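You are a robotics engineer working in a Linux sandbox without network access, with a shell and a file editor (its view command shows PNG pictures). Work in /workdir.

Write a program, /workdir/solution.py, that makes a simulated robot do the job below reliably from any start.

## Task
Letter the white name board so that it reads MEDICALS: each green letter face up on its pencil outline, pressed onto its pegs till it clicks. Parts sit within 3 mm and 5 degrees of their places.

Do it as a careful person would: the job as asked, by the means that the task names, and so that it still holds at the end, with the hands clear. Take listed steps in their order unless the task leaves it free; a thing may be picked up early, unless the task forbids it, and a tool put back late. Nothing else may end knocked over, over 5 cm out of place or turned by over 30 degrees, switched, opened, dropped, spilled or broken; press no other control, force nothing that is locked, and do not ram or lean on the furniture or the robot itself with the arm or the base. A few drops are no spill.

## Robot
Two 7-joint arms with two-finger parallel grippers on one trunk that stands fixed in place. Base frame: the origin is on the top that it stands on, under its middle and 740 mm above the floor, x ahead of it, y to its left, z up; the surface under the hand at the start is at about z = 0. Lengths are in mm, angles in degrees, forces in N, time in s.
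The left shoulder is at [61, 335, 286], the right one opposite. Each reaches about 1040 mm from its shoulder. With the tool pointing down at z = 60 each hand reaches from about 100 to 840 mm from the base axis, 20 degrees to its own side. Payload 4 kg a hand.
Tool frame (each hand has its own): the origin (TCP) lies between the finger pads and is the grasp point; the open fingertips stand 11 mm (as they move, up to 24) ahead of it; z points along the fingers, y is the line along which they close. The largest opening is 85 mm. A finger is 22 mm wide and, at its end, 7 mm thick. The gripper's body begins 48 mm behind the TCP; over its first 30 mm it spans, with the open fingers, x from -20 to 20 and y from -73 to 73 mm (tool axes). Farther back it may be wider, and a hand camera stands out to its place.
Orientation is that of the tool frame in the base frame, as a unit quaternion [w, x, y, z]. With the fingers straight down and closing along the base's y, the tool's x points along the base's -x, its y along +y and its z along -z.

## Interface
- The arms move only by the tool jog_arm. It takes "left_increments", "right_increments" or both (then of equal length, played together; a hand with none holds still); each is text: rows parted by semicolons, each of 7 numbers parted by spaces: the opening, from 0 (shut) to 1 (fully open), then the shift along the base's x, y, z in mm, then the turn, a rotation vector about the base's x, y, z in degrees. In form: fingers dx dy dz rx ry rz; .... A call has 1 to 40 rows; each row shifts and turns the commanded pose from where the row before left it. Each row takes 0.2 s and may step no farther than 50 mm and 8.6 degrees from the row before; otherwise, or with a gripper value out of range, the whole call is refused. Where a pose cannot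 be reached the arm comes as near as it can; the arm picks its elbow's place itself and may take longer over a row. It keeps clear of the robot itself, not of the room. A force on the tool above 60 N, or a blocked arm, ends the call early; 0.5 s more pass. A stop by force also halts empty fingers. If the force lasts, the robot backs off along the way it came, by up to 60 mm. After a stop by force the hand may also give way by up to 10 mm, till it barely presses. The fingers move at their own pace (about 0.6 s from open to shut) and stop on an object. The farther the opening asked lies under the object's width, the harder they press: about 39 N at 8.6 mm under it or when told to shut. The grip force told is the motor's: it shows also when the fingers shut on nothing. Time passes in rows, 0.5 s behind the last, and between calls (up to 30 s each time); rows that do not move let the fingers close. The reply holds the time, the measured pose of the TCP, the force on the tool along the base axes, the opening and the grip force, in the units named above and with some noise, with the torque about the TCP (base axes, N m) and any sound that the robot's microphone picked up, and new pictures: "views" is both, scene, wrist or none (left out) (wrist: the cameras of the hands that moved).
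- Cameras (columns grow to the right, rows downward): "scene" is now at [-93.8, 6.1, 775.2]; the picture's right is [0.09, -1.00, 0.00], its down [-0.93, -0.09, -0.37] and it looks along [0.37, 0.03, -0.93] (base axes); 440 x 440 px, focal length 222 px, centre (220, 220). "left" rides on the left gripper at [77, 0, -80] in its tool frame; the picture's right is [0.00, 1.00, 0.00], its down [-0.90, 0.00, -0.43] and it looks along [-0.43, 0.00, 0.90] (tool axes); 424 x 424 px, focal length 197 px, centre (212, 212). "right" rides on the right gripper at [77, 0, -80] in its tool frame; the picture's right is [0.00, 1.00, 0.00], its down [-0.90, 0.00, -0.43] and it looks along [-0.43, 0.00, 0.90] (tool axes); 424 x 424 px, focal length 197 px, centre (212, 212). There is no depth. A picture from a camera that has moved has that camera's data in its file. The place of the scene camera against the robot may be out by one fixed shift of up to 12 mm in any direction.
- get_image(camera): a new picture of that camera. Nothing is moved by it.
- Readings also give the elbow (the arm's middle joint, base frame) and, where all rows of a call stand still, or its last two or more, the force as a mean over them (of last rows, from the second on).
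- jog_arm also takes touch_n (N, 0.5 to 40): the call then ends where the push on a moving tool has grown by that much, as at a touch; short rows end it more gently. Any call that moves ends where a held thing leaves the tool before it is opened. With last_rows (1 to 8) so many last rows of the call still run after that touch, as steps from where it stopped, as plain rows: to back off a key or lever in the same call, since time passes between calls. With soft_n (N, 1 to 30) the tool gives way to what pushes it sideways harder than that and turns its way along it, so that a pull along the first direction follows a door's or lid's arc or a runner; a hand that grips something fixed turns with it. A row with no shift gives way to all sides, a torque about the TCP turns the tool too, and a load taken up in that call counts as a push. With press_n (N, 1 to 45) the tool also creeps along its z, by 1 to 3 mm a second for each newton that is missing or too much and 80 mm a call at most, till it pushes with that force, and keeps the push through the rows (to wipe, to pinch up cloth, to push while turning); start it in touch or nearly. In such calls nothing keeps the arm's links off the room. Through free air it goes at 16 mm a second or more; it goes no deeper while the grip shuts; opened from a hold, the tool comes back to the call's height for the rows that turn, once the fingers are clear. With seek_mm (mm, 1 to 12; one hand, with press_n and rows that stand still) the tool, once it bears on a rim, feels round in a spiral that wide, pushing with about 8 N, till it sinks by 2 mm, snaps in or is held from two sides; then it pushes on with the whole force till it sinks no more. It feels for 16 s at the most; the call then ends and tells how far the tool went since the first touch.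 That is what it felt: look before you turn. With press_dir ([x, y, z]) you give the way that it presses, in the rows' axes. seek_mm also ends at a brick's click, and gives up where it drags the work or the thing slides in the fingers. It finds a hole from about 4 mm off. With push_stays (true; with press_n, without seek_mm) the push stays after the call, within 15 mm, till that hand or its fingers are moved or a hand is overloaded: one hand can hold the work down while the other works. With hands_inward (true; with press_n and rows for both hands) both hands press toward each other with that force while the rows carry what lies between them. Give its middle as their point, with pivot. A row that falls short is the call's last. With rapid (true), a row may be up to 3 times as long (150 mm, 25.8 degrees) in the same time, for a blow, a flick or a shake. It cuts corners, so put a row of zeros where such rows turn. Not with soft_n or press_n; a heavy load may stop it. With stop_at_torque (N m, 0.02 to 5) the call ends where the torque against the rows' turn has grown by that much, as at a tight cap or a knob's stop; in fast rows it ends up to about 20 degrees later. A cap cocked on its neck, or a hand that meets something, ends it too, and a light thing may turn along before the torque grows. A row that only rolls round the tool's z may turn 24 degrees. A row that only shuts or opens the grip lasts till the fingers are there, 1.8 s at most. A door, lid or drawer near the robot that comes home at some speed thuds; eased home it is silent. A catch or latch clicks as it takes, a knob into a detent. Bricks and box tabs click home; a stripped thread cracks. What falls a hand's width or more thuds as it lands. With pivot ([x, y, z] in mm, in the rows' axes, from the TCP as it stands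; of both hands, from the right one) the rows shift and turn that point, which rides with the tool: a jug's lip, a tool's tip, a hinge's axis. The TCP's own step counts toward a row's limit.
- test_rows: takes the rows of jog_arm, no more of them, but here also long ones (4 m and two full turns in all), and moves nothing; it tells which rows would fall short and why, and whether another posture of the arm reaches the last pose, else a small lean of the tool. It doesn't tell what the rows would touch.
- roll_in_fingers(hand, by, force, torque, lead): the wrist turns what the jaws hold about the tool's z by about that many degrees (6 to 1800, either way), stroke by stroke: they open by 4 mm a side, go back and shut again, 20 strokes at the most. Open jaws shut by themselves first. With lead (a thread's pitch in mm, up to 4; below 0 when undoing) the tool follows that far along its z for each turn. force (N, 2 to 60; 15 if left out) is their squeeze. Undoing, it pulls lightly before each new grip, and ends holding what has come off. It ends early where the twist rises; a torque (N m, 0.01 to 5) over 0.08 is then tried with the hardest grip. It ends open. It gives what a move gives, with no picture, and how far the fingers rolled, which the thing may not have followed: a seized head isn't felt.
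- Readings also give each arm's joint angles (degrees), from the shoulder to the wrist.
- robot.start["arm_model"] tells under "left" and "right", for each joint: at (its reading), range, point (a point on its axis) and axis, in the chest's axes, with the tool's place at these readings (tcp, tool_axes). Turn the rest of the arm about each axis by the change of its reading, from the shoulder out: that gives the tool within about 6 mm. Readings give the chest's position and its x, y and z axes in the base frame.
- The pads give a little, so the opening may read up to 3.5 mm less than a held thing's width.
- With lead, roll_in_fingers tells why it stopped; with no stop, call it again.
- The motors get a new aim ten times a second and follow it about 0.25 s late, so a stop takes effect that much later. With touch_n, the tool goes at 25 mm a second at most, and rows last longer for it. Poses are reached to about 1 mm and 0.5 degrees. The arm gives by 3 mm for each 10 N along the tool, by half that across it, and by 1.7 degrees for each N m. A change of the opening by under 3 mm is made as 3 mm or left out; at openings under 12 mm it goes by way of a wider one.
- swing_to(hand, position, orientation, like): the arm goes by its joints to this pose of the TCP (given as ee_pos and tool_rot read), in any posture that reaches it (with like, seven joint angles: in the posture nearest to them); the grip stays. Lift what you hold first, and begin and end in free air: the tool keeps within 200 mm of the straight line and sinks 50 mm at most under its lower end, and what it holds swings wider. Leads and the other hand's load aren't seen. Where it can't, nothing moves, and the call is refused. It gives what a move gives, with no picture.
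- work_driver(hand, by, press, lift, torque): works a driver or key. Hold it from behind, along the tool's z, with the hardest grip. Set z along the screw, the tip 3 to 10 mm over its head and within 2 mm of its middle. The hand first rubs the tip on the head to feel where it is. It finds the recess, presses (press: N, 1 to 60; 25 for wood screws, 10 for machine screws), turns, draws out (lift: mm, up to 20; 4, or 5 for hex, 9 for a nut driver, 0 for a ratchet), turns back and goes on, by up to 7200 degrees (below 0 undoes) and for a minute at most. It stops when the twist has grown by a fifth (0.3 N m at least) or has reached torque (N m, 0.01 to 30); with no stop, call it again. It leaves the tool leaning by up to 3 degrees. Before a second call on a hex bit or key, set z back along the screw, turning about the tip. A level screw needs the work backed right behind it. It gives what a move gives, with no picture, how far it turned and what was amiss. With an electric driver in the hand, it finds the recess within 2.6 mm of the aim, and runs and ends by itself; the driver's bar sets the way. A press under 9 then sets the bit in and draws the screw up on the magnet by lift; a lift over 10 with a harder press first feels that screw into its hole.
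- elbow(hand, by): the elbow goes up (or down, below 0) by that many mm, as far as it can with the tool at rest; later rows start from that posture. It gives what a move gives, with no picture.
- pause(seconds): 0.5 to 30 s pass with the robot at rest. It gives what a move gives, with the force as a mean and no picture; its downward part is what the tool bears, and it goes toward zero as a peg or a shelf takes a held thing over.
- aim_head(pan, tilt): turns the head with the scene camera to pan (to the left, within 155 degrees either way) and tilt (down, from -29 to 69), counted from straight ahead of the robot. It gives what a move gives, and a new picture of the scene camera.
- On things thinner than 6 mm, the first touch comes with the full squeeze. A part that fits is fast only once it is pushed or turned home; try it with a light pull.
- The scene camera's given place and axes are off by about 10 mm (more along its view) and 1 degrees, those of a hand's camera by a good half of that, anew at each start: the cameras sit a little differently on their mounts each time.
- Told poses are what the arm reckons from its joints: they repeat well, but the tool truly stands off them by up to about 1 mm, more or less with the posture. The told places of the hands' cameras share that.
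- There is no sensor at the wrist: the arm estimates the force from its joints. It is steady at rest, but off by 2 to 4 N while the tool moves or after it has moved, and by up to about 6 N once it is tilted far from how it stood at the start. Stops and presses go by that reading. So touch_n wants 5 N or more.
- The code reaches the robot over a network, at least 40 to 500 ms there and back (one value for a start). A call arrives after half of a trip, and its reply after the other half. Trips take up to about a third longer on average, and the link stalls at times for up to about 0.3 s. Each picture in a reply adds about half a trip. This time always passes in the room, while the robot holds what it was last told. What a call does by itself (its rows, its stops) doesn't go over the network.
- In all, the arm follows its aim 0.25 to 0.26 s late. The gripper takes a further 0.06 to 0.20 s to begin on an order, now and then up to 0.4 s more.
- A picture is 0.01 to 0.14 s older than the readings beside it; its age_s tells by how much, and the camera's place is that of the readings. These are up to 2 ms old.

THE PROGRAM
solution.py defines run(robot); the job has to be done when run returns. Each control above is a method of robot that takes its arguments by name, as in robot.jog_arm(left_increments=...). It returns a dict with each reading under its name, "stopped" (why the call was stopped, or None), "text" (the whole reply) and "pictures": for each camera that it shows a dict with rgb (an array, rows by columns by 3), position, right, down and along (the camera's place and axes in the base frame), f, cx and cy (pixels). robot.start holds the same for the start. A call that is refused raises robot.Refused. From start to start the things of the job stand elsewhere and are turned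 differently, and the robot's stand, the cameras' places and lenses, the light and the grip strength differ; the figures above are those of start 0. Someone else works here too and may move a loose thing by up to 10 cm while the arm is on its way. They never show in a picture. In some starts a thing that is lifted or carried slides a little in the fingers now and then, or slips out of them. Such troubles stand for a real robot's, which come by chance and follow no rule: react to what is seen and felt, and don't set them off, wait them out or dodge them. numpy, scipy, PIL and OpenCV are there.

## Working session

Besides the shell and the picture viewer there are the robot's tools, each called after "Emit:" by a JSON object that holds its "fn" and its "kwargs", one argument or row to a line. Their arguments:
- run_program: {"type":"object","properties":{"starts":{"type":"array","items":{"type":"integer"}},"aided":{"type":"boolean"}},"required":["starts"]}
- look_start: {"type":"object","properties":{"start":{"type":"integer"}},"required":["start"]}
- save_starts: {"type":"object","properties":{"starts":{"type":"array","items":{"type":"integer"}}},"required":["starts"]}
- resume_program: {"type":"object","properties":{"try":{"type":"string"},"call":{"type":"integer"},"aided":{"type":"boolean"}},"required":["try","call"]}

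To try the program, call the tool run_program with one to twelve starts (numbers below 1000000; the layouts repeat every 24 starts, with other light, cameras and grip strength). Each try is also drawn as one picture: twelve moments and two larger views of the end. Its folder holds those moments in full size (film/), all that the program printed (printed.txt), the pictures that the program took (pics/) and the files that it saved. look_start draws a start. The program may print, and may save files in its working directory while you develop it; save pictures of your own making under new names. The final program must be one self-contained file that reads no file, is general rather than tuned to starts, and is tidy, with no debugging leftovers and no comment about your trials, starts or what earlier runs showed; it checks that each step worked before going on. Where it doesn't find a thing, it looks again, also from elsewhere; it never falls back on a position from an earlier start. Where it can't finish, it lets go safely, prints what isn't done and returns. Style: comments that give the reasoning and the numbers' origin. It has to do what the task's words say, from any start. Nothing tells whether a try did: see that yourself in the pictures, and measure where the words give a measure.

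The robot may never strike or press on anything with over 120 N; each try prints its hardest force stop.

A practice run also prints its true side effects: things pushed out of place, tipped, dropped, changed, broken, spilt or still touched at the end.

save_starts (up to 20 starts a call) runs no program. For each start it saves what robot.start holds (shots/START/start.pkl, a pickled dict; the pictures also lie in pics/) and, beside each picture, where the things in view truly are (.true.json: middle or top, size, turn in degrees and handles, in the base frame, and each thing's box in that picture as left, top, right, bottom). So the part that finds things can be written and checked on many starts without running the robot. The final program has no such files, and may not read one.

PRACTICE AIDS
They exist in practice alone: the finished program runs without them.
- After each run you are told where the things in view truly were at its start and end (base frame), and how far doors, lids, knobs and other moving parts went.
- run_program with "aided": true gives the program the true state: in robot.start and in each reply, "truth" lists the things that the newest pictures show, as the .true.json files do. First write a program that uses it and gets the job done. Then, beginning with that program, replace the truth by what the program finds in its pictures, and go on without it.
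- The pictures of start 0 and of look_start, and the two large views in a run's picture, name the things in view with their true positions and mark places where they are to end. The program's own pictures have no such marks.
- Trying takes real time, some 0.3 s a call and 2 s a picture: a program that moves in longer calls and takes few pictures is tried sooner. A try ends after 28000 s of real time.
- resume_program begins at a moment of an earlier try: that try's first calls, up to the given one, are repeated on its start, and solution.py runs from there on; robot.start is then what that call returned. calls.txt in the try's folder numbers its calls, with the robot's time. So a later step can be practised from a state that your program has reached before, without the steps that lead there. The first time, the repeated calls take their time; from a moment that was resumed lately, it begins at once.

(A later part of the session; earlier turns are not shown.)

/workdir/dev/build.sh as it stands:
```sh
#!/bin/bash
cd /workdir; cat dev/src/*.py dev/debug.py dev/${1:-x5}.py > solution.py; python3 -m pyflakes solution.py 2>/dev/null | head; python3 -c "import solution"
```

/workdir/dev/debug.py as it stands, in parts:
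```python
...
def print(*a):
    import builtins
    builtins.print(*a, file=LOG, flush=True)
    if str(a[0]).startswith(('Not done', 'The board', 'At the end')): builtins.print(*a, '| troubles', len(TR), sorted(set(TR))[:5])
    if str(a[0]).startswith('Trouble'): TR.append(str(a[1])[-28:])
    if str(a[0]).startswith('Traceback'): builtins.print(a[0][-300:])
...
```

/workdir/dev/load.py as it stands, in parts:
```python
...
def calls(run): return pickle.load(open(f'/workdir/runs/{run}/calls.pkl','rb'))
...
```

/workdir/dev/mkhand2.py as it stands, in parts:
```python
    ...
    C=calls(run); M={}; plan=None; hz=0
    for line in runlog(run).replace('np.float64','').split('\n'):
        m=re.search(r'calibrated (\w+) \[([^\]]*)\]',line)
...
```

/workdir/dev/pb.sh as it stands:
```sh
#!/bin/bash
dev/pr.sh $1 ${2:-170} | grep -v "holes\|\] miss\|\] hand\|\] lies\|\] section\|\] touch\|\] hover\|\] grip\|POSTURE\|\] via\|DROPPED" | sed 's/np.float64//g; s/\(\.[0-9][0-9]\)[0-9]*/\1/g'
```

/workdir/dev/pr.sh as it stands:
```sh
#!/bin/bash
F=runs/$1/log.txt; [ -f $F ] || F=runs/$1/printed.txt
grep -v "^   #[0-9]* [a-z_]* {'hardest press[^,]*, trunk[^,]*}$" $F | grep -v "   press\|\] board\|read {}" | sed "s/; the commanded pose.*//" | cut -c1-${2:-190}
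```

Emit:
{"fn": "resume_program", "kwargs": {
  "try": "027_start37",
  "call": 360,
  "aided": true
}}

```text
start 37: the program ran to its end; ended at 983 s after 76 calls; force stops 0; side effects: none; picture: runs/031_start37/film.png
truly, at the start (base frame, mm): name board middle [166.0, 24.0, 13.0], turned 98.0 degrees; letter m middle [283.0, 404.0, 8.0], turned 158.0 degrees; letter e middle [269.0, -289.0, 8.0], turned 128.0 degrees; letter d middle [472.0, 183.0, 8.0], turned 50.0 degrees; letter i middle [400.0, -164.0, 7.0], turned -87.0 degrees; letter c middle [421.0, -245.0, 8.0], turned 90.0 degrees; letter a middle [350.0, 125.0, 8.0], turned -162.0 degrees; letter l middle [390.0, 229.0, 8.0], turned 163.0 degrees; letter s middle [171.0, 316.0, 8.0], turned 22.0 degrees; insulating tape middle [610.0, -140.0, 10.0], turned 90.0 degrees; cross screwdriver middle [298.0, -355.0, 15.0], turned -180.0 degrees; name slat middle [418.0, -490.0, 6.0], turned -90.0 degrees; spring clamp middle [620.0, 231.0, 12.0], turned -110.0 degrees; steel parts dish middle [590.0, 30.0, 21.0], turned 90.0 degrees; hours slat middle [356.0, -500.0, 6.0], turned -90.0 degrees; leaflet middle [582.0, -580.0, 133.0], turned -90.0 degrees
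truly, at the end (base frame, mm): name board middle [165.0, 23.0, 13.0], turned 98.0 degrees; letter m middle [210.0, -141.0, 26.0], turned 98.0 degrees; letter e middle [201.0, -83.0, 26.0], turned 98.0 degrees; letter d middle [193.0, -31.0, 26.0], turned 99.0 degrees; letter i middle [187.0, 10.0, 26.0], turned -82.0 degrees; letter c middle [181.0, 50.0, 26.0], turned 98.0 degrees; letter a middle [174.0, 102.0, 26.0], turned 98.0 degrees; letter l middle [166.0, 154.0, 26.0], turned 98.0 degrees; letter s middle [159.0, 199.0, 26.0], turned -82.0 degrees
The board reads MEDICALS. | troubles 1 ["amera doesn't find the board"]
```

```bash
cd /workdir; for r in 030_start37 031_start37; do echo == $r; dev/pb.sh $r 200 | grep -v "press \|\] board\|BOARD"; done; python3 - <<'E'
import pickle,numpy as np
for run in ('030_start37','031_start37'):
  c=pickle.load(open(f'/workdir/runs/{run}/calls.pkl','rb'))
  for k in [j+d for j in range(len(c)) if c[j][1].get('press_n')==6 for d in (-1,0)]:
    n,kw,r=c[k]
    T={t['name']:t for t in r.get('truth') or []}
    print(k,n,{a:b for a,b in kw.items() if a.endswith('_n')},r.get('t'),r.get('left_ee_pos'),r.get('left_contact_force'),r.get('left_grip_width'),str(r.get('stopped'))[:70],r.get('heard'),[(T[x]['centre'],T[x]['yaw'],T[x].get('tilt')) for x in ('letter i',) if x in T])
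E
```

```text
== 030_start37
[5 t552] leads [[618.0, -123.0], [269.0, 9.0], [204.0, -553.0]]
Trouble: the hand camera doesn't find the board
[14 t570] leads [[619.0, -122.0], [269.0, 8.0], [204.0, -553.0], [188.0, -113.0], [165.0, 35.0], [142.0, 183.0]]
[20 t587] calibrated left [ 5.3   7.27 -1.01  0.34 -0.13 -0.28] [163.76  23.66  18.     0.     0.    98.24] 0.16
[20 t587] read {'I': ([260.9, -6.1, 0.0], 0)}
[20 t587] read {'I': ([255.2, 1.0, 0.0], 0)}
[22 t595] read {'I': ([254.5, 2.1, 0.0], 0)}
[22 t595] PLAN I left 21.8 Grip(x=0, y=0, heading=0, width=54, pressing=0) True tilt 0
[22 t595] DRAG I [273.16  -9.26   8.  ] [70.  0.  0.]
[33 t628] read {'I': ([273.0, 9.4, 6.2], 90)}
[33 t628] PLAN I left 23.03 Grip(x=0, y=0, heading=0, width=54, pressing=inf) False tilt 60
[33 t628] DRAG I [280.34 -15.51   5.48] [70.  0.  0.]
[42 t655] read {'I': ([305.3, 1.4, 6.2], 90)}
[42 t655] PLAN I left 0.0 Grip(x=0, y=0, heading=0, width=54, pressing=inf) False tilt 60
[45 t660] read {'I': ([304.9, 1.3, 6.2], 90)}
[48 t668] spot [450. -50.   0.] -19.99
[54 t684] down [ 0.46 -0.44 -1.7  -0.29 -0.16  0.17]
[56 t688] PLAN I left 0.06 Grip(x=0, y=0, heading=0, width=54, pressing=0) True tilt 0
[60 t698] read {'I': ([449.7, -51.0, 0.0], 0)}
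   #70 jog_arm {'the left tool went since the first touch': [2.6, -0.5, 0.0]}
[70 t734] seek I [ 3.08 -0.61  0.94 -0.29 -0.35  1.46] 7.5 t: 734.2
   #73 jog_arm {'heard': 'snap'}
The board reads MEDICALS.
== 031_start37
[5 t815] leads [[619.0, -123.0], [265.0, 12.0], [204.0, -553.0]]
Trouble: the hand camera doesn't find the board
[13 t831] leads [[619.0, -122.0], [265.0, 10.0], [204.0, -553.0], [188.0, -113.0], [165.0, 35.0], [142.0, 183.0]]
[19 t849] calibrated left [ 4.81  6.8  -1.    0.26 -0.05 -0.32] [163.66  23.71  18.     0.     0.    98.29] 0.14
[19 t849] read {'I': ([265.6, -1.2, 6.2], 90)}
[19 t849] read {'I': ([267.1, -2.2, 6.2], 90)}
[21 t856] read {'I': ([266.8, -2.0, 6.2], 90)}
[21 t856] PLAN I left 24.8 Grip(x=0, y=0, heading=0, width=54, pressing=inf) False tilt 60
[21 t856] DRAG I [274.12 -26.95   5.48] [70.  0.  0.]
[32 t891] read {'I': ([285.4, -1.9, 6.2], 90)}
[32 t891] PLAN I left 3.07 Grip(x=0, y=0, heading=0, width=54, pressing=inf) False tilt 60
[35 t896] read {'I': ([271.1, -9.4, 6.2], 90)}
[35 t896] PLAN I left 0.01 Grip(x=0, y=0, heading=0, width=54, pressing=inf) False tilt 60
[39 t904] read {'I': ([269.9, -8.6, 6.2], 90)}
[42 t913] spot [475. -50.   0.] -19.99
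[48 t928] down [ 0.13 -0.42 -1.12 -0.09 -0.42  0.1 ]
[50 t932] PLAN I left 0.06 Grip(x=0, y=0, heading=0, width=54, pressing=0) True tilt 0
[54 t942] read {'I': ([475.1, -50.9, 0.0], 0)}
   #66 jog_arm {'heard': 'snap'}
The board reads MEDICALS.
26 jog_arm {'touch_n': 5} 608.7 [277.8, -9.7, 43.9] [4.7, -0.1, 0.8] 0.0 stopped in row 6 (left hand): the force on the tool changed by as much None [([258.0, -8.0, 18.0], 62.0, 27)]
27 jog_arm {'press_n': 6} 615.0 [346.7, -9.6, 23.5] [-0.9, -0.4, 3.8] 0.0 None None [([268.0, 5.0, 7.0], -146.0, 90)]
37 jog_arm {'touch_n': 5} 641.2 [284.2, -14.9, 36.4] [1.1, -0.2, 1.0] 0.0 stopped in row 15 (left hand): the force on the tool changed by as muc None [([268.0, 5.0, 6.0], 117.0, 90)]
38 jog_arm {'press_n': 6} 647.5 [354.6, -15.6, 29.4] [0.0, 1.0, -0.5] 0.0 None None [([314.0, 5.0, 7.0], -156.0, 90)]
25 jog_arm {'touch_n': 5} 871.8 [278.5, -26.8, 36.3] [1.1, -0.8, 2.3] 0.0 stopped in row 14 (left hand): the force on the tool changed by as muc None [([261.0, -6.0, 6.0], 125.0, 90)]
26 jog_arm {'press_n': 6} 878.2 [348.3, -27.8, 23.4] [-0.3, 1.3, 3.7] 0.0 None None [([280.0, -6.0, 7.0], 164.0, 90)]
```

```bash
cd /workdir; for r in runs/023_* runs/027_*; do echo $(basename $r) $(grep -c "\] seek" $r/log.txt) $(grep -c "\] touch" $r/log.txt) $(grep -c "face touch" $r/log.txt); grep "\] seek" $r/log.txt | cut -c1-100; done; dev/build.sh
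```

```text
023_start101 0 8 0
023_start103 0 7 0
023_start106 1 8 0
[260 t573] seek D [ 1.23 -1.52  0.59  0.32 -0.4  -1.19] 9.1 t: 573.4
023_start109 0 8 0
023_start127 1 8 0
[215 t443] seek L [-0.31  1.44 -0.16 -0.31  0.5  -0.94] 7.3 t: 442.7
023_start133 1 8 0
[186 t412] seek E [-1.2   0.92  1.43 -0.51 -0.15  0.29] 3.4 t: 411.9
023_start147 3 8 0
[94 t246] seek E [ 1.23 -0.04  0.48  0.72 -0.03  0.76] 7.6 t: 246.5
[158 t390] seek S [1.52 2.35 0.02 0.07 0.13 0.18] 2.4 t: 390.3
[183 t457] seek L [-0.36 -0.5   1.83 -0.1  -0.34 -0.84] 9.6 t: 456.6
023_start99 0 8 0
027_start110 1 8 0
[171 t358] seek A [ 0.92 -0.17  0.3  -0.09  0.06  0.03] 1.9 t: 357.8
027_start115 0 8 0
027_start118 1 8 0
[177 t458] seek L [-0.37  1.93  0.55 -0.2   0.36  0.13] 2.9 t: 457.8
027_start37 1 6 1
[229 t536] seek S [ 0.97  0.45  0.98 -0.    0.09  0.08] 3.8 t: 535.5
027_start51 0 8 0
027_start73 0 6 4
```

Emit:
{"fn": "run_program", "kwargs": {
  "starts": [120,122,124,126,128,129,131,132,135,136,137,138]
}}

```text
start 120: the program ran to its end; ended at 467 s after 227 calls; force stops 0; side effects: none; picture: runs/032_start120/film.png
truly, at the start (base frame, mm): name board middle [206.0, -38.0, 13.0], turned -83.0 degrees; letter m middle [402.0, -133.0, 8.0], turned 145.0 degrees; letter e middle [546.0, -142.0, 8.0], turned -65.0 degrees; letter d middle [331.0, 397.0, 8.0], turned 163.0 degrees; letter i middle [349.0, -5.0, 7.0], turned 163.0 degrees; letter c middle [356.0, -275.0, 8.0], turned 60.0 degrees; letter a middle [453.0, -249.0, 8.0], turned -30.0 degrees; letter l middle [425.0, 125.0, 8.0], turned 94.0 degrees; letter s middle [509.0, 89.0, 8.0], turned -1.0 degrees; cross screwdriver middle [348.0, -405.0, 15.0], turned -180.0 degrees; insulating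 tape middle [660.0, -190.0, 10.0], turned 90.0 degrees; spring clamp middle [670.0, 181.0, 12.0], turned -110.0 degrees; steel parts dish middle [640.0, -20.0, 21.0], turned 90.0 degrees; name slat middle [468.0, -540.0, 6.0], turned -90.0 degrees; duct tape middle [640.0, 380.0, 24.0], turned 90.0 degrees; hours slat middle [406.0, -550.0, 6.0], turned -90.0 degrees
truly, at the end (base frame, mm): name board middle [207.0, -38.0, 13.0], turned -83.0 degrees; letter m middle [167.0, 128.0, 26.0], turned -83.0 degrees; letter e middle [174.0, 70.0, 26.0], turned -83.0 degrees; letter d middle [180.0, 18.0, 26.0], turned -84.0 degrees; letter i middle [185.0, -24.0, 26.0], turned -83.0 degrees; letter c middle [189.0, -63.0, 26.0], turned -83.0 degrees; letter a middle [195.0, -116.0, 26.0], turned -84.0 degrees; letter l middle [201.0, -168.0, 26.0], turned -83.0 degrees; letter s middle [207.0, -214.0, 26.0], turned -83.0 degrees
The board reads MEDICALS. | troubles 0 []

start 122: the program ran to its end; ended at 657 s after 257 calls; force stops 0; side effects: none; picture: runs/032_start122/film.png
truly, at the start (base frame, mm): name board middle [251.0, -33.0, 13.0], turned 85.0 degrees; letter m middle [531.0, -101.0, 8.0], turned -169.0 degrees; letter e middle [400.0, -119.0, 8.0], turned -93.0 degrees; letter d middle [412.0, 359.0, 8.0], turned -6.0 degrees; letter i middle [453.0, -238.0, 7.0], turned 131.0 degrees; letter c middle [442.0, -23.0, 8.0], turned -54.0 degrees; letter a middle [412.0, 77.0, 8.0], turned -148.0 degrees; letter l middle [280.0, 282.0, 8.0], turned -149.0 degrees; letter s middle [487.0, 268.0, 8.0], turned -137.0 degrees; cross screwdriver middle [348.0, -305.0, 15.0], turned -180.0 degrees; insulating tape middle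 [660.0, -90.0, 10.0], turned 90.0 degrees; steel parts dish middle [640.0, 80.0, 21.0], turned 90.0 degrees; name slat middle [468.0, -440.0, 6.0], turned -90.0 degrees; hours slat middle [406.0, -450.0, 6.0], turned -90.0 degrees; spring clamp middle [670.0, 281.0, 12.0], turned -110.0 degrees
truly, at the end (base frame, mm): name board middle [253.0, -34.0, 13.0], turned 85.0 degrees; letter m middle [258.0, -204.0, 26.0], turned 85.0 degrees; letter e middle [263.0, -146.0, 26.0], turned 85.0 degrees; letter d middle [268.0, -94.0, 26.0], turned 85.0 degrees; letter i middle [271.0, -52.0, 26.0], turned -95.0 degrees; letter c middle [275.0, -12.0, 26.0], turned 85.0 degrees; letter a middle [279.0, 41.0, 26.0], turned 85.0 degrees; letter l middle [284.0, 93.0, 26.0], turned 85.0 degrees; letter s middle [288.0, 139.0, 26.0], turned 86.0 degrees
The board reads MEDICALS. | troubles 4 ['he left hand lost its letter', "ingers didn't close on the I", 't be made out in the fingers']

start 124: the program ran to its end; ended at 730 s after 344 calls; force stops 0; side effects: none; picture: runs/032_start124/film.png
truly, at the start (base frame, mm): name board middle [223.0, 19.0, 13.0], turned -93.0 degrees; letter m middle [497.0, -153.0, 8.0], turned 3.0 degrees; letter e middle [363.0, -183.0, 8.0], turned 113.0 degrees; letter d middle [429.0, 217.0, 8.0], turned 1.0 degrees; letter i middle [463.0, -245.0, 7.0], turned -103.0 degrees; letter c middle [386.0, -297.0, 8.0], turned 98.0 degrees; letter a middle [400.0, 45.0, 8.0], turned -29.0 degrees; letter l middle [161.0, 346.0, 8.0], turned 12.0 degrees; letter s middle [405.0, 315.0, 8.0], turned -95.0 degrees; cross screwdriver middle [298.0, -355.0, 15.0], turned -180.0 degrees; steel parts dish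 middle [590.0, 30.0, 21.0], turned 90.0 degrees; spring clamp middle [620.0, 231.0, 12.0], turned -110.0 degrees; insulating tape middle [610.0, -140.0, 10.0], turned 90.0 degrees; name slat middle [418.0, -490.0, 6.0], turned -90.0 degrees
truly, at the end (base frame, mm): name board middle [223.0, 19.0, 13.0], turned -94.0 degrees; letter m middle [214.0, 189.0, 26.0], turned -94.0 degrees; letter e middle [210.0, 131.0, 26.0], turned -94.0 degrees; letter d middle [207.0, 78.0, 26.0], turned -93.0 degrees; letter i middle [204.0, 37.0, 26.0], turned -94.0 degrees; letter c middle [201.0, -3.0, 26.0], turned -94.0 degrees; letter a middle [198.0, -57.0, 26.0], turned -94.0 degrees; letter l middle [194.0, -109.0, 26.0], turned -94.0 degrees; letter s middle [191.0, -155.0, 26.0], turned -94.0 degrees
The board reads MEDICALS. | troubles 3 ['A slipped out of the fingers', "amera doesn't find the board", 'he left hand lost its letter']

start 126: the program ran to its end; ended at 450 s after 219 calls; force stops 0; side effects: none; picture: runs/032_start126/film.png
truly, at the start (base frame, mm): name board middle [280.0, 78.0, 13.0], turned -85.0 degrees; letter m middle [429.0, 55.0, 8.0], turned -121.0 degrees; letter e middle [520.0, 47.0, 8.0], turned -171.0 degrees; letter d middle [521.0, 202.0, 8.0], turned 108.0 degrees; letter i middle [563.0, -245.0, 7.0], turned -168.0 degrees; letter c middle [549.0, -81.0, 8.0], turned 118.0 degrees; letter a middle [418.0, -171.0, 8.0], turned -16.0 degrees; letter l middle [479.0, 387.0, 8.0], turned -157.0 degrees; letter s middle [447.0, 156.0, 8.0], turned -180.0 degrees; cross screwdriver middle [348.0, -305.0, 15.0], turned -180.0 degrees; steel parts dish middle [640.0, 80.0, 21.0], turned 90.0 degrees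; name slat middle [468.0, -440.0, 6.0], turned -90.0 degrees; hours slat middle [406.0, -450.0, 6.0], turned -90.0 degrees; spring clamp middle [670.0, 281.0, 12.0], turned -110.0 degrees; insulating tape middle [660.0, -90.0, 10.0], turned 90.0 degrees; leaflet middle [632.0, -530.0, 133.0], turned -90.0 degrees
truly, at the end (base frame, mm): name board middle [280.0, 79.0, 13.0], turned -85.0 degrees; letter m middle [247.0, 246.0, 26.0], turned -85.0 degrees; letter e middle [251.0, 188.0, 26.0], turned -85.0 degrees; letter d middle [256.0, 135.0, 26.0], turned -86.0 degrees; letter i middle [259.0, 94.0, 26.0], turned 94.0 degrees; letter c middle [262.0, 54.0, 26.0], turned -85.0 degrees; letter a middle [267.0, 1.0, 26.0], turned -86.0 degrees; letter l middle [271.0, -51.0, 26.0], turned -85.0 degrees; letter s middle [275.0, -97.0, 26.0], turned -85.0 degrees
The board reads MEDICALS. | troubles 1 ["ingers didn't close on the E"]

start 128: the program ran to its end; ended at 493 s after 241 calls; force stops 0; side effects: none; picture: runs/032_start128/film.png
truly, at the start (base frame, mm): name board middle [536.0, 535.0, 13.0], turned -150.0 degrees; letter m middle [930.0, 702.0, 8.0], turned -177.0 degrees; letter e middle [707.0, 165.0, 8.0], turned -64.0 degrees; letter d middle [735.0, 286.0, 8.0], turned -180.0 degrees; letter i middle [597.0, 234.0, 7.0], turned 59.0 degrees; letter c middle [589.0, 126.0, 8.0], turned 57.0 degrees; letter a middle [680.0, 379.0, 8.0], turned -108.0 degrees; letter l middle [808.0, 570.0, 8.0], turned 127.0 degrees; letter s middle [770.0, 443.0, 8.0], turned -171.0 degrees; hours slat middle [322.0, 31.0, 6.0], turned -135.0 degrees; name slat middle [373.0, -6.0, 6.0], turned -135.0 degrees; cross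 screwdriver middle [384.0, 175.0, 15.0], turned 135.0 degrees; leaflet middle [425.0, -185.0, 133.0], turned -135.0 degrees; door sign board middle [214.0, 83.0, 12.0], turned -135.0 degrees; shutter middle [202.0, -89.0, 11.0], turned -135.0 degrees; end bar middle [243.0, -137.0, 8.0], turned -45.0 degrees
truly, at the end (base frame, mm): name board middle [537.0, 535.0, 13.0], turned -150.0 degrees; letter m middle [674.0, 637.0, 26.0], turned -150.0 degrees; letter e middle [623.0, 608.0, 26.0], turned -150.0 degrees; letter d middle [578.0, 582.0, 26.0], turned -150.0 degrees; letter i middle [542.0, 561.0, 26.0], turned -150.0 degrees; letter c middle [507.0, 541.0, 26.0], turned -150.0 degrees; letter a middle [461.0, 514.0, 26.0], turned -150.0 degrees; letter l middle [416.0, 488.0, 26.0], turned -150.0 degrees; letter s middle [376.0, 465.0, 26.0], turned -150.0 degrees; leaflet middle [425.0, -185.0, 133.0], turned -135.0 degrees
The board reads MEDICALS. | troubles 0 []

start 129: the program ran to its end; ended at 473 s after 240 calls; force stops 0; side effects: none; picture: runs/032_start129/film.png
truly, at the start (base frame, mm): name board middle [201.0, 4.0, 13.0], turned -77.0 degrees; letter m middle [453.0, 391.0, 8.0], turned 153.0 degrees; letter e middle [500.0, 42.0, 8.0], turned 2.0 degrees; letter d middle [372.0, 66.0, 8.0], turned -144.0 degrees; letter i middle [527.0, 141.0, 7.0], turned -27.0 degrees; letter c middle [418.0, -238.0, 8.0], turned 173.0 degrees; letter a middle [444.0, -77.0, 8.0], turned -104.0 degrees; letter l middle [383.0, 285.0, 8.0], turned 59.0 degrees; letter s middle [400.0, 178.0, 8.0], turned 19.0 degrees; duct tape middle [640.0, 380.0, 24.0], turned 90.0 degrees; spring clamp middle [670.0, 181.0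, 12.0], turned -110.0 degrees; steel parts dish middle [640.0, -20.0, 21.0], turned 90.0 degrees
truly, at the end (base frame, mm): name board middle [201.0, 4.0, 13.0], turned -77.0 degrees; letter m middle [144.0, 164.0, 26.0], turned -77.0 degrees; letter e middle [157.0, 108.0, 26.0], turned -77.0 degrees; letter d middle [169.0, 56.0, 26.0], turned -77.0 degrees; letter i middle [178.0, 16.0, 26.0], turned 103.0 degrees; letter c middle [187.0, -23.0, 26.0], turned -77.0 degrees; letter a middle [199.0, -75.0, 26.0], turned -77.0 degrees; letter l middle [211.0, -126.0, 26.0], turned -77.0 degrees; letter s middle [221.0, -171.0, 26.0], turned -77.0 degrees
The board reads MEDICALS. | troubles 1 ["didn't get where it was sent"]

start 131: the program ran to its end; ended at 447 s after 227 calls; force stops 0; side effects: none; picture: runs/032_start131/film.png
truly, at the start (base frame, mm): name board middle [263.0, 112.0, 13.0], turned -91.0 degrees; letter m middle [409.0, 177.0, 8.0], turned -25.0 degrees; letter e middle [348.0, -172.0, 8.0], turned 116.0 degrees; letter d middle [496.0, 338.0, 8.0], turned -90.0 degrees; letter i middle [494.0, -102.0, 7.0], turned 178.0 degrees; letter c middle [600.0, -151.0, 8.0], turned -109.0 degrees; letter a middle [427.0, 87.0, 8.0], turned -69.0 degrees; letter l middle [423.0, 392.0, 8.0], turned 88.0 degrees; letter s middle [427.0, -44.0, 8.0], turned -57.0 degrees; cross screwdriver middle [348.0, -255.0, 15.0], turned -180.0 degrees; steel parts dish middle [640.0, 130.0, 21.0], turned 90.0 degrees; name slat middle [468.0, -390.0, 6.0], turned -90.0 degrees; hours slat middle [406.0, -400.0, 6.0], turned -90.0 degrees; spring clamp middle [670.0, 331.0, 12.0], turned -110.0 degrees; insulating tape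 middle [660.0, -40.0, 10.0], turned 90.0 degrees; door sign board middle [293.0, -440.0, 12.0], turned -90.0 degrees
truly, at the end (base frame, mm): name board middle [265.0, 112.0, 13.0], turned -90.0 degrees; letter m middle [246.0, 281.0, 26.0], turned -90.0 degrees; letter e middle [246.0, 223.0, 26.0], turned -90.0 degrees; letter d middle [245.0, 170.0, 26.0], turned -90.0 degrees; letter i middle [245.0, 129.0, 26.0], turned -90.0 degrees; letter c middle [245.0, 88.0, 26.0], turned -90.0 degrees; letter a middle [244.0, 35.0, 26.0], turned -91.0 degrees; letter l middle [244.0, -17.0, 26.0], turned -90.0 degrees; letter s middle [244.0, -63.0, 26.0], turned -90.0 degrees
The board reads MEDICALS. | troubles 0 []

start 132: the program ran to its end; ended at 536 s after 239 calls; force stops 0; side effects: none; picture: runs/032_start132/film.png
truly, at the start (base frame, mm): name board middle [230.0, -31.0, 13.0], turned 94.0 degrees; letter m middle [395.0, -130.0, 8.0], turned -13.0 degrees; letter e middle [470.0, -211.0, 8.0], turned -85.0 degrees; letter d middle [212.0, 308.0, 8.0], turned 101.0 degrees; letter i middle [494.0, -43.0, 7.0], turned -126.0 degrees; letter c middle [564.0, -314.0, 8.0], turned 166.0 degrees; letter a middle [518.0, 253.0, 8.0], turned -124.0 degrees; letter l middle [305.0, 317.0, 8.0], turned -169.0 degrees; letter s middle [424.0, 180.0, 8.0], turned -20.0 degrees; insulating tape middle [660.0, -190.0, 10.0], turned 90.0 degrees; cross screwdriver middle [348.0, -405.0, 15.0], turned -180.0 degrees; steel parts dish middle [640.0, -20.0, 21.0], turned 90.0 degrees; spring clamp middle [670.0, 181.0, 12.0], turned -110.0 degrees; duct tape middle [640.0, 380.0, 24.0], turned 90.0 degrees; name slat middle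 [468.0, -540.0, 6.0], turned -90.0 degrees; hours slat middle [406.0, -550.0, 6.0], turned -90.0 degrees
truly, at the end (base frame, mm): name board middle [230.0, -32.0, 13.0], turned 94.0 degrees; letter m middle [260.0, -199.0, 26.0], turned 94.0 degrees; letter e middle [257.0, -141.0, 26.0], turned 93.0 degrees; letter d middle [253.0, -88.0, 26.0], turned 94.0 degrees; letter i middle [251.0, -47.0, 26.0], turned 94.0 degrees; letter c middle [248.0, -7.0, 26.0], turned 94.0 degrees; letter a middle [245.0, 46.0, 26.0], turned 94.0 degrees; letter l middle [242.0, 98.0, 26.0], turned 94.0 degrees; letter s middle [239.0, 144.0, 26.0], turned -86.0 degrees
The board reads MEDICALS. | troubles 1 ['t be made out in the fingers']

start 135: the program ran to its end; ended at 509 s after 219 calls; force stops 0; side effects: none; picture: runs/032_start135/film.png
truly, at the start (base frame, mm): name board middle [294.0, -94.0, 13.0], turned -89.0 degrees; letter m middle [396.0, 203.0, 8.0], turned 45.0 degrees; letter e middle [519.0, -106.0, 8.0], turned -97.0 degrees; letter d middle [327.0, 351.0, 8.0], turned 127.0 degrees; letter i middle [430.0, -208.0, 7.0], turned 159.0 degrees; letter c middle [437.0, -303.0, 8.0], turned 66.0 degrees; letter a middle [569.0, -313.0, 8.0], turned 143.0 degrees; letter l middle [442.0, 52.0, 8.0], turned 176.0 degrees; letter s middle [441.0, 324.0, 8.0], turned 156.0 degrees; cross screwdriver middle [348.0, -405.0, 15.0], turned -180.0 degrees; name slat middle [468.0, -540.0, 6.0], turned -90.0 degrees; hours slat middle [406.0, -550.0, 6.0], turned -90.0 degrees; leaflet middle [632.0, -630.0, 133.0], turned -90.0 degrees; steel parts dish middle [640.0, -20.0, 21.0], turned 90.0 degrees; spring clamp middle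 [670.0, 181.0, 12.0], turned -110.0 degrees; insulating tape middle [660.0, -190.0, 10.0], turned 90.0 degrees
truly, at the end (base frame, mm): name board middle [294.0, -94.0, 13.0], turned -89.0 degrees; letter m middle [271.0, 74.0, 26.0], turned -89.0 degrees; letter e middle [272.0, 16.0, 26.0], turned -89.0 degrees; letter d middle [273.0, -37.0, 26.0], turned -89.0 degrees; letter i middle [274.0, -78.0, 26.0], turned 91.0 degrees; letter c middle [274.0, -118.0, 26.0], turned -89.0 degrees; letter a middle [275.0, -172.0, 26.0], turned -89.0 degrees; letter l middle [276.0, -224.0, 26.0], turned -89.0 degrees; letter s middle [277.0, -270.0, 26.0], turned 91.0 degrees
The board reads MEDICALS. | troubles 0 []

start 136: the program ran to its end; ended at 477 s after 229 calls; force stops 0; side effects: none; picture: runs/032_start136/film.png
truly, at the start (base frame, mm): name board middle [274.0, 111.0, 13.0], turned -93.0 degrees; letter m middle [417.0, 158.0, 8.0], turned -108.0 degrees; letter e middle [456.0, -29.0, 8.0], turned 65.0 degrees; letter d middle [505.0, 244.0, 8.0], turned 73.0 degrees; letter i middle [410.0, 66.0, 7.0], turned -170.0 degrees; letter c middle [373.0, -184.0, 8.0], turned 151.0 degrees; letter a middle [491.0, -123.0, 8.0], turned -155.0 degrees; letter l middle [474.0, 463.0, 8.0], turned 160.0 degrees; letter s middle [427.0, 287.0, 8.0], turned -152.0 degrees; cross screwdriver middle [348.0, -255.0, 15.0], turned -180.0 degrees; insulating tape middle [660.0, -40.0, 10.0], turned 90.0 degrees; spring clamp middle [670.0, 331.0, 12.0], turned -110.0 degrees; steel parts dish middle [640.0, 130.0, 21.0], turned 90.0 degrees; name slat middle [468.0, -390.0, 6.0], turned -90.0 degrees; hours slat middle [406.0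, -400.0, 6.0], turned -90.0 degrees; duct tape middle [640.0, 530.0, 24.0], turned 90.0 degrees
truly, at the end (base frame, mm): name board middle [274.0, 111.0, 13.0], turned -93.0 degrees; letter m middle [264.0, 281.0, 26.0], turned -93.0 degrees; letter e middle [261.0, 223.0, 26.0], turned -93.0 degrees; letter d middle [258.0, 170.0, 26.0], turned -93.0 degrees; letter i middle [255.0, 129.0, 26.0], turned -93.0 degrees; letter c middle [253.0, 89.0, 26.0], turned -93.0 degrees; letter a middle [250.0, 36.0, 26.0], turned -93.0 degrees; letter l middle [247.0, -16.0, 26.0], turned -94.0 degrees; letter s middle [244.0, -62.0, 26.0], turned 87.0 degrees
The board reads MEDICALS. | troubles 0 []

start 137: the program ran to its end; ended at 584 s after 250 calls; force stops 0; side effects: none; picture: runs/032_start137/film.png
truly, at the start (base frame, mm): name board middle [177.0, -14.0, 13.0], turned -81.0 degrees; letter m middle [512.0, 180.0, 8.0], turned -165.0 degrees; letter e middle [408.0, -227.0, 8.0], turned -61.0 degrees; letter d middle [514.0, -50.0, 8.0], turned -100.0 degrees; letter i middle [425.0, -28.0, 7.0], turned 45.0 degrees; letter c middle [340.0, -7.0, 8.0], turned 93.0 degrees; letter a middle [357.0, 96.0, 8.0], turned 102.0 degrees; letter l middle [330.0, 285.0, 8.0], turned -53.0 degrees; letter s middle [475.0, 358.0, 8.0], turned 109.0 degrees; steel parts dish middle [640.0, -20.0, 21.0], turned 90.0 degrees; insulating tape middle [660.0, -190.0, 10.0], turned 90.0 degrees; cross screwdriver middle [348.0, -405.0, 15.0], turned -180.0 degrees; spring clamp middle [670.0, 181.0, 12.0], turned -110.0 degrees; duct tape middle [640.0, 380.0, 24.0], turned 90.0 degrees
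truly, at the end (base frame, mm): name board middle [177.0, -13.0, 13.0], turned -81.0 degrees; letter m middle [131.0, 150.0, 26.0], turned -81.0 degrees; letter e middle [140.0, 93.0, 26.0], turned -81.0 degrees; letter d middle [148.0, 41.0, 26.0], turned -81.0 degrees; letter i middle [155.0, 0.0, 26.0], turned -81.0 degrees; letter c middle [161.0, -40.0, 26.0], turned -81.0 degrees; letter a middle [169.0, -93.0, 26.0], turned -81.0 degrees; letter l middle [177.0, -144.0, 26.0], turned -81.0 degrees; letter s middle [185.0, -189.0, 26.0], turned 99.0 degrees
The board reads MEDICALS. | troubles 3 ['A slipped out of the fingers', 'he left hand lost its letter', "ingers didn't close on the A"]

start 138: the program ran to its end; ended at 507 s after 248 calls; force stops 0; side effects: none; picture: runs/032_start138/film.png
truly, at the start (base frame, mm): name board middle [241.0, 51.0, 13.0], turned -91.0 degrees; letter m middle [490.0, 201.0, 8.0], turned 32.0 degrees; letter e middle [518.0, -191.0, 8.0], turned 109.0 degrees; letter d middle [420.0, 312.0, 8.0], turned -179.0 degrees; letter i middle [461.0, -113.0, 7.0], turned -4.0 degrees; letter c middle [234.0, -243.0, 8.0], turned 36.0 degrees; letter a middle [356.0, -130.0, 8.0], turned -176.0 degrees; letter l middle [229.0, 424.0, 8.0], turned -95.0 degrees; letter s middle [427.0, 92.0, 8.0], turned -59.0 degrees; cross screwdriver middle [298.0, -355.0, 15.0], turned -180.0 degrees; name slat middle [418.0, -490.0, 6.0], turned -90.0 degrees; hours slat middle [356.0, -500.0, 6.0], turned -90.0 degrees; leaflet middle [582.0, -580.0, 133.0], turned -90.0 degrees; insulating tape middle [610.0, -140.0, 10.0], turned 90.0 degrees; spring clamp middle [620.0, 231.0, 12.0], turned -110.0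 degrees; steel parts dish middle [590.0, 30.0, 21.0], turned 90.0 degrees
truly, at the end (base frame, mm): name board middle [241.0, 52.0, 13.0], turned -91.0 degrees; letter m middle [223.0, 221.0, 26.0], turned -91.0 degrees; letter e middle [222.0, 163.0, 26.0], turned -91.0 degrees; letter d middle [222.0, 110.0, 26.0], turned -90.0 degrees; letter i middle [221.0, 69.0, 26.0], turned -91.0 degrees; letter c middle [221.0, 29.0, 26.0], turned -91.0 degrees; letter a middle [220.0, -25.0, 26.0], turned -91.0 degrees; letter l middle [220.0, -77.0, 26.0], turned -91.0 degrees; letter s middle [219.0, -123.0, 26.0], turned -91.0 degrees
The board reads MEDICALS. | troubles 1 ["ingers didn't close on the I"]
```

```bash
cd /workdir; f(){ dev/pr.sh $1 200 | grep -v "press \|holes\|section\|\] via" | sed 's/np.float64//g; s/\(\.[0-9][0-9]\)[0-9]*/\1/g'; }; for s in 122 132; do echo == $s; f 032_start$s | grep -B12 -A4 "made out"; done; echo == 124; f 032_start124 | grep -B14 -A22 "find the board"; echo == 129;  f 032_start129 | grep -B8 -A5 "was sent"
```

```text
== 122
[45 t123] miss C [-0.26 -0.57  0.09  0.06  0.24  0.18]
[47 t130] touch C [-0.04  0.07  1.71 -0.12  0.17 -0.18] 0.9
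   #52 jog_arm {'heard': 'snap'}
[56 t144] lies C 0.96 [-0.02 -0.02  0.02 -0.02 -0.01 -0.34]
[59 t155] read {'L': ([280.0, 281.4, 0.0], 0), 'D': ([412.0, 358.8, 0.0], 0)}
[59 t155] PLAN D left 1.24 Grip(x=-7, y=0, heading=0, width=54, pressing=0) True tilt 0
[62 t160] read {'S': ([486.9, 268.3, 0.0], 0), 'D': ([411.9, 359.1, 0.0], 0)}
[62 t160] hover D [-0.17  0.31  0.    0.    0.   -0.1 ]
[64 t167] grip D 54.0 54
[67 t179] hand D 0.15 0.18 1.00 [-0. -0.  0. -0.  0. -0.]
[67 t179] hand D 0.98 0.99 1.00 [-15.88   0.09 -14.81   0.36  61.21   2.54]
[67 t179] hand D 0.49 0.49 1.00 [-3.59 -0.48 -4.07 -5.25 22.76 -0.33]
Trouble: the D can't be made out in the fingers
[68 t181] spot [425.   0.   0.] 40.0
[70 t186] hand D 0.12 0.12 1.00 [-0.  0.  0. -0. -0. -0.]
[70 t186] hand D 0.38 0.39 1.00 [ -5.35   1.4    0.47   0.04  39.02 -13.65]
[70 t186] hand D 0.72 0.73 1.00 [-10.81   0.38  -7.05   2.87  48.69   1.58]
== 132
   #165 jog_arm {'heard': 'snap'}
[169 t387] lies A 0.99 [-0.03  0.09 -0.13  0.01 -0.    0.12]
[169 t387] PLAN S left 1.01 Grip(x=0, y=0, heading=180, width=54, pressing=0) True tilt 0
[172 t392] read {'S': ([422.8, 180.7, 0.0], 0)}
[172 t392] hover S [ 0.05 -0.03  0.    0.    0.   -0.05]
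[174 t398] grip S 53.7 54
[177 t404] hand S 0.98 0.93 1.00 [-0.   -1.27 -0.49  0.    0.   -0.  ]
[177 t404] hand S 0.98 0.93 1.00 [-0.44 -1.24 -0.82  0.04  0.47 -0.05]
[177 t404] miss S [  1.66   0.07 -43.82  -0.39  -0.17  -0.13]
[179 t407] hand S 0.86 0.75 1.00 [0.   0.28 0.   0.   0.   0.  ]
[179 t407] hand S 0.86 0.76 1.00 [ 0.59  0.21  0.59 -0.03  0.2   0.15]
[179 t407] hand S 0.85 0.77 1.00 [ 0.76  0.19  0.71 -0.05  0.03  0.1 ]
Trouble: the S can't be made out in the fingers
[180 t410] spot [425.  25.   0.] -260.0
[183 t415] hand S 0.41 0.43 1.00 [ 0.  0. -0. -0.  0. -0.]
[183 t415] hand S 0.96 0.93 1.00 [-2.1   0.13 -2.45  0.05  4.53  0.29]
[183 t415] hand S 0.94 0.92 1.00 [-2.08  0.13 -2.43  0.07  4.51  0.29]
== 124
[32 t84] grip M 52.1 52
[35 t94] hand M 0.93 0.96 1.00 [ 0.   -0.18  0.22  0.    0.    0.  ]
[35 t94] miss M [  0.07  -0.25 -43.77   0.04   0.05  -0.  ]
[37 t97] hand M 0.91 0.96 1.00 [-0.    0.    0.38 -0.   -0.    0.  ]
[37 t97] miss M [ 0.84 -0.22  0.38  0.05 -0.14 -0.01]
[39 t101] touch M [-0.14  0.22  1.62  0.18  0.02  0.13] 2.4
   #46 jog_arm {'heard': 'snap'}
[50 t115] lies M 0.93 [ 0.38 -0.02 -0.01 -0.05 -0.95  0.03]
[50 t115] PLAN E right 0.57 Grip(x=-2, y=0, heading=180, width=54, pressing=0) True tilt 0
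[53 t121] read {'I': ([465.8, -237.4, 6.2], 90), 'E': ([363.0, -183.0, 0.0], 0)}
[53 t121] hover E [ 0.14 -0.09  0.    0.    0.    0.05]
[55 t127] grip E 54.0 54
[58 t135] BOARD None
[60 t140] BOARD None
Trouble: the hand camera doesn't find the board
[61 t143] spot [400. -75.   0.] -200.0
[63 t148] hand E 0.17 0.00 1.00 [ 0. -0.  0.  0.  0.  0.]
[63 t148] hand E 0.63 0.73 1.00 [-6.22  0.98  3.65  1.51 26.17 -0.02]
[63 t148] hand E 0.55 0.58 1.00 [ 15.05   0.6    9.3    0.03 -12.85   0.25]
[66 t154] down [ 0.42  0.38  0.55 -0.09  0.13  0.19]
[74 t166] leads [[399.0, -308.0], [472.0, -253.0], [619.0, -148.0], [416.0, -84.0], [407.0, 43.0], [443.0, 210.0], [421.0, 307.0], [172.0, 333.0], [206.0, -565.0], [243.0, 160.0], [235.0, 10.0], [227.
[77 t172] BOARD [-13.53   9.24   7.09   0.59  -0.18   0.35]
[79 t177] BOARD [ 2.35 -2.12  6.8   0.21  0.65 -0.03]
[81 t184] BOARD [-2.2   3.52  8.45  0.29 -0.62  0.03]
[81 t184] calibrated right [ 0.28 -7.16  5.97 -0.59  0.25  0.17] [223.4   19.38  18.    -0.    -0.   -92.71] 0.27
[81 t184] read {'A': ([394.4, 54.2, 0.0], 0)}
[81 t184] PLAN A right 0.95 Grip(x=-9, y=0, heading=180, width=54, pressing=0) True tilt 0
[84 t196] read {'A': ([394.0, 53.6, 0.0], 0)}
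[84 t196] hover A [-0.34 -0.64  0.    0.    0.   -0.06]
[86 t203] grip A 54.0 54
[89 t209] hand A 0.97 0.95 1.00 [ 0.    0.37 -0.   -0.   -0.   -0.  ]
[89 t209] miss A [ -0.07  -0.1  -43.77  -0.11   0.09  -0.27]
[91 t212] hand A 0.98 0.97 1.00 [ 0.   -0.   -0.17 -0.   -0.   -0.  ]
[91 t212] miss A [ 0.04  0.71  0.15 -0.05  0.19  0.23]
[93 t216] touch A [ 0.16 -0.01  1.25  0.05 -0.19 -0.23] 2.4
   #97 jog_arm {'heard': 'snap'}
[101 t226] lies A 0.99 [ 0.1   0.02 -0.16  0.    0.   -0.7 ]
== 129
[9 t26] BOARD [  2.42 -11.37  11.    -0.42  -0.25  -0.03]
[11 t34] BOARD [ 9.65 17.78 10.91  0.42  0.29 -0.01]
[11 t34] calibrated right [ 8.71 -2.8   8.93  0.4   0.41 -0.18] [201.79   4.79  18.     0.     0.   -76.94] 0.25
[11 t34] read {'A': ([445.0, -76.0, 0.0], 0), 'D': ([372.8, 66.7, 0.0], 0)}
[13 t40] read {'C': ([419.3, -237.0, 0.0], 0), 'A': ([444.3, -76.4, 0.0], 0)}
[13 t40] PLAN C right 0.0 Grip(x=2.5, y=0, heading=180, width=54, pressing=0) True tilt 0
[16 t45] read {'C': ([419.6, -237.0, 0.0], 0)}
[16 t45] hover C [ 0.31  0.05  0.    0.    0.   -0.05]
Trouble: the right hand didn't get where it was sent
[17 t49] PLAN A right 0.2 Grip(x=-9, y=0, heading=180, width=54, pressing=0) True tilt 0
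[21 t56] read {'C': ([442.0, -178.2, 0.0], 0)}
[21 t56] hover A [-0.03  0.06  0.    0.    0.    0.08]
[23 t63] grip A 54.0 54
[26 t67] hand A 0.91 0.96 1.00 [-0.    0.01  0.   -0.   -0.   -0.  ]
```

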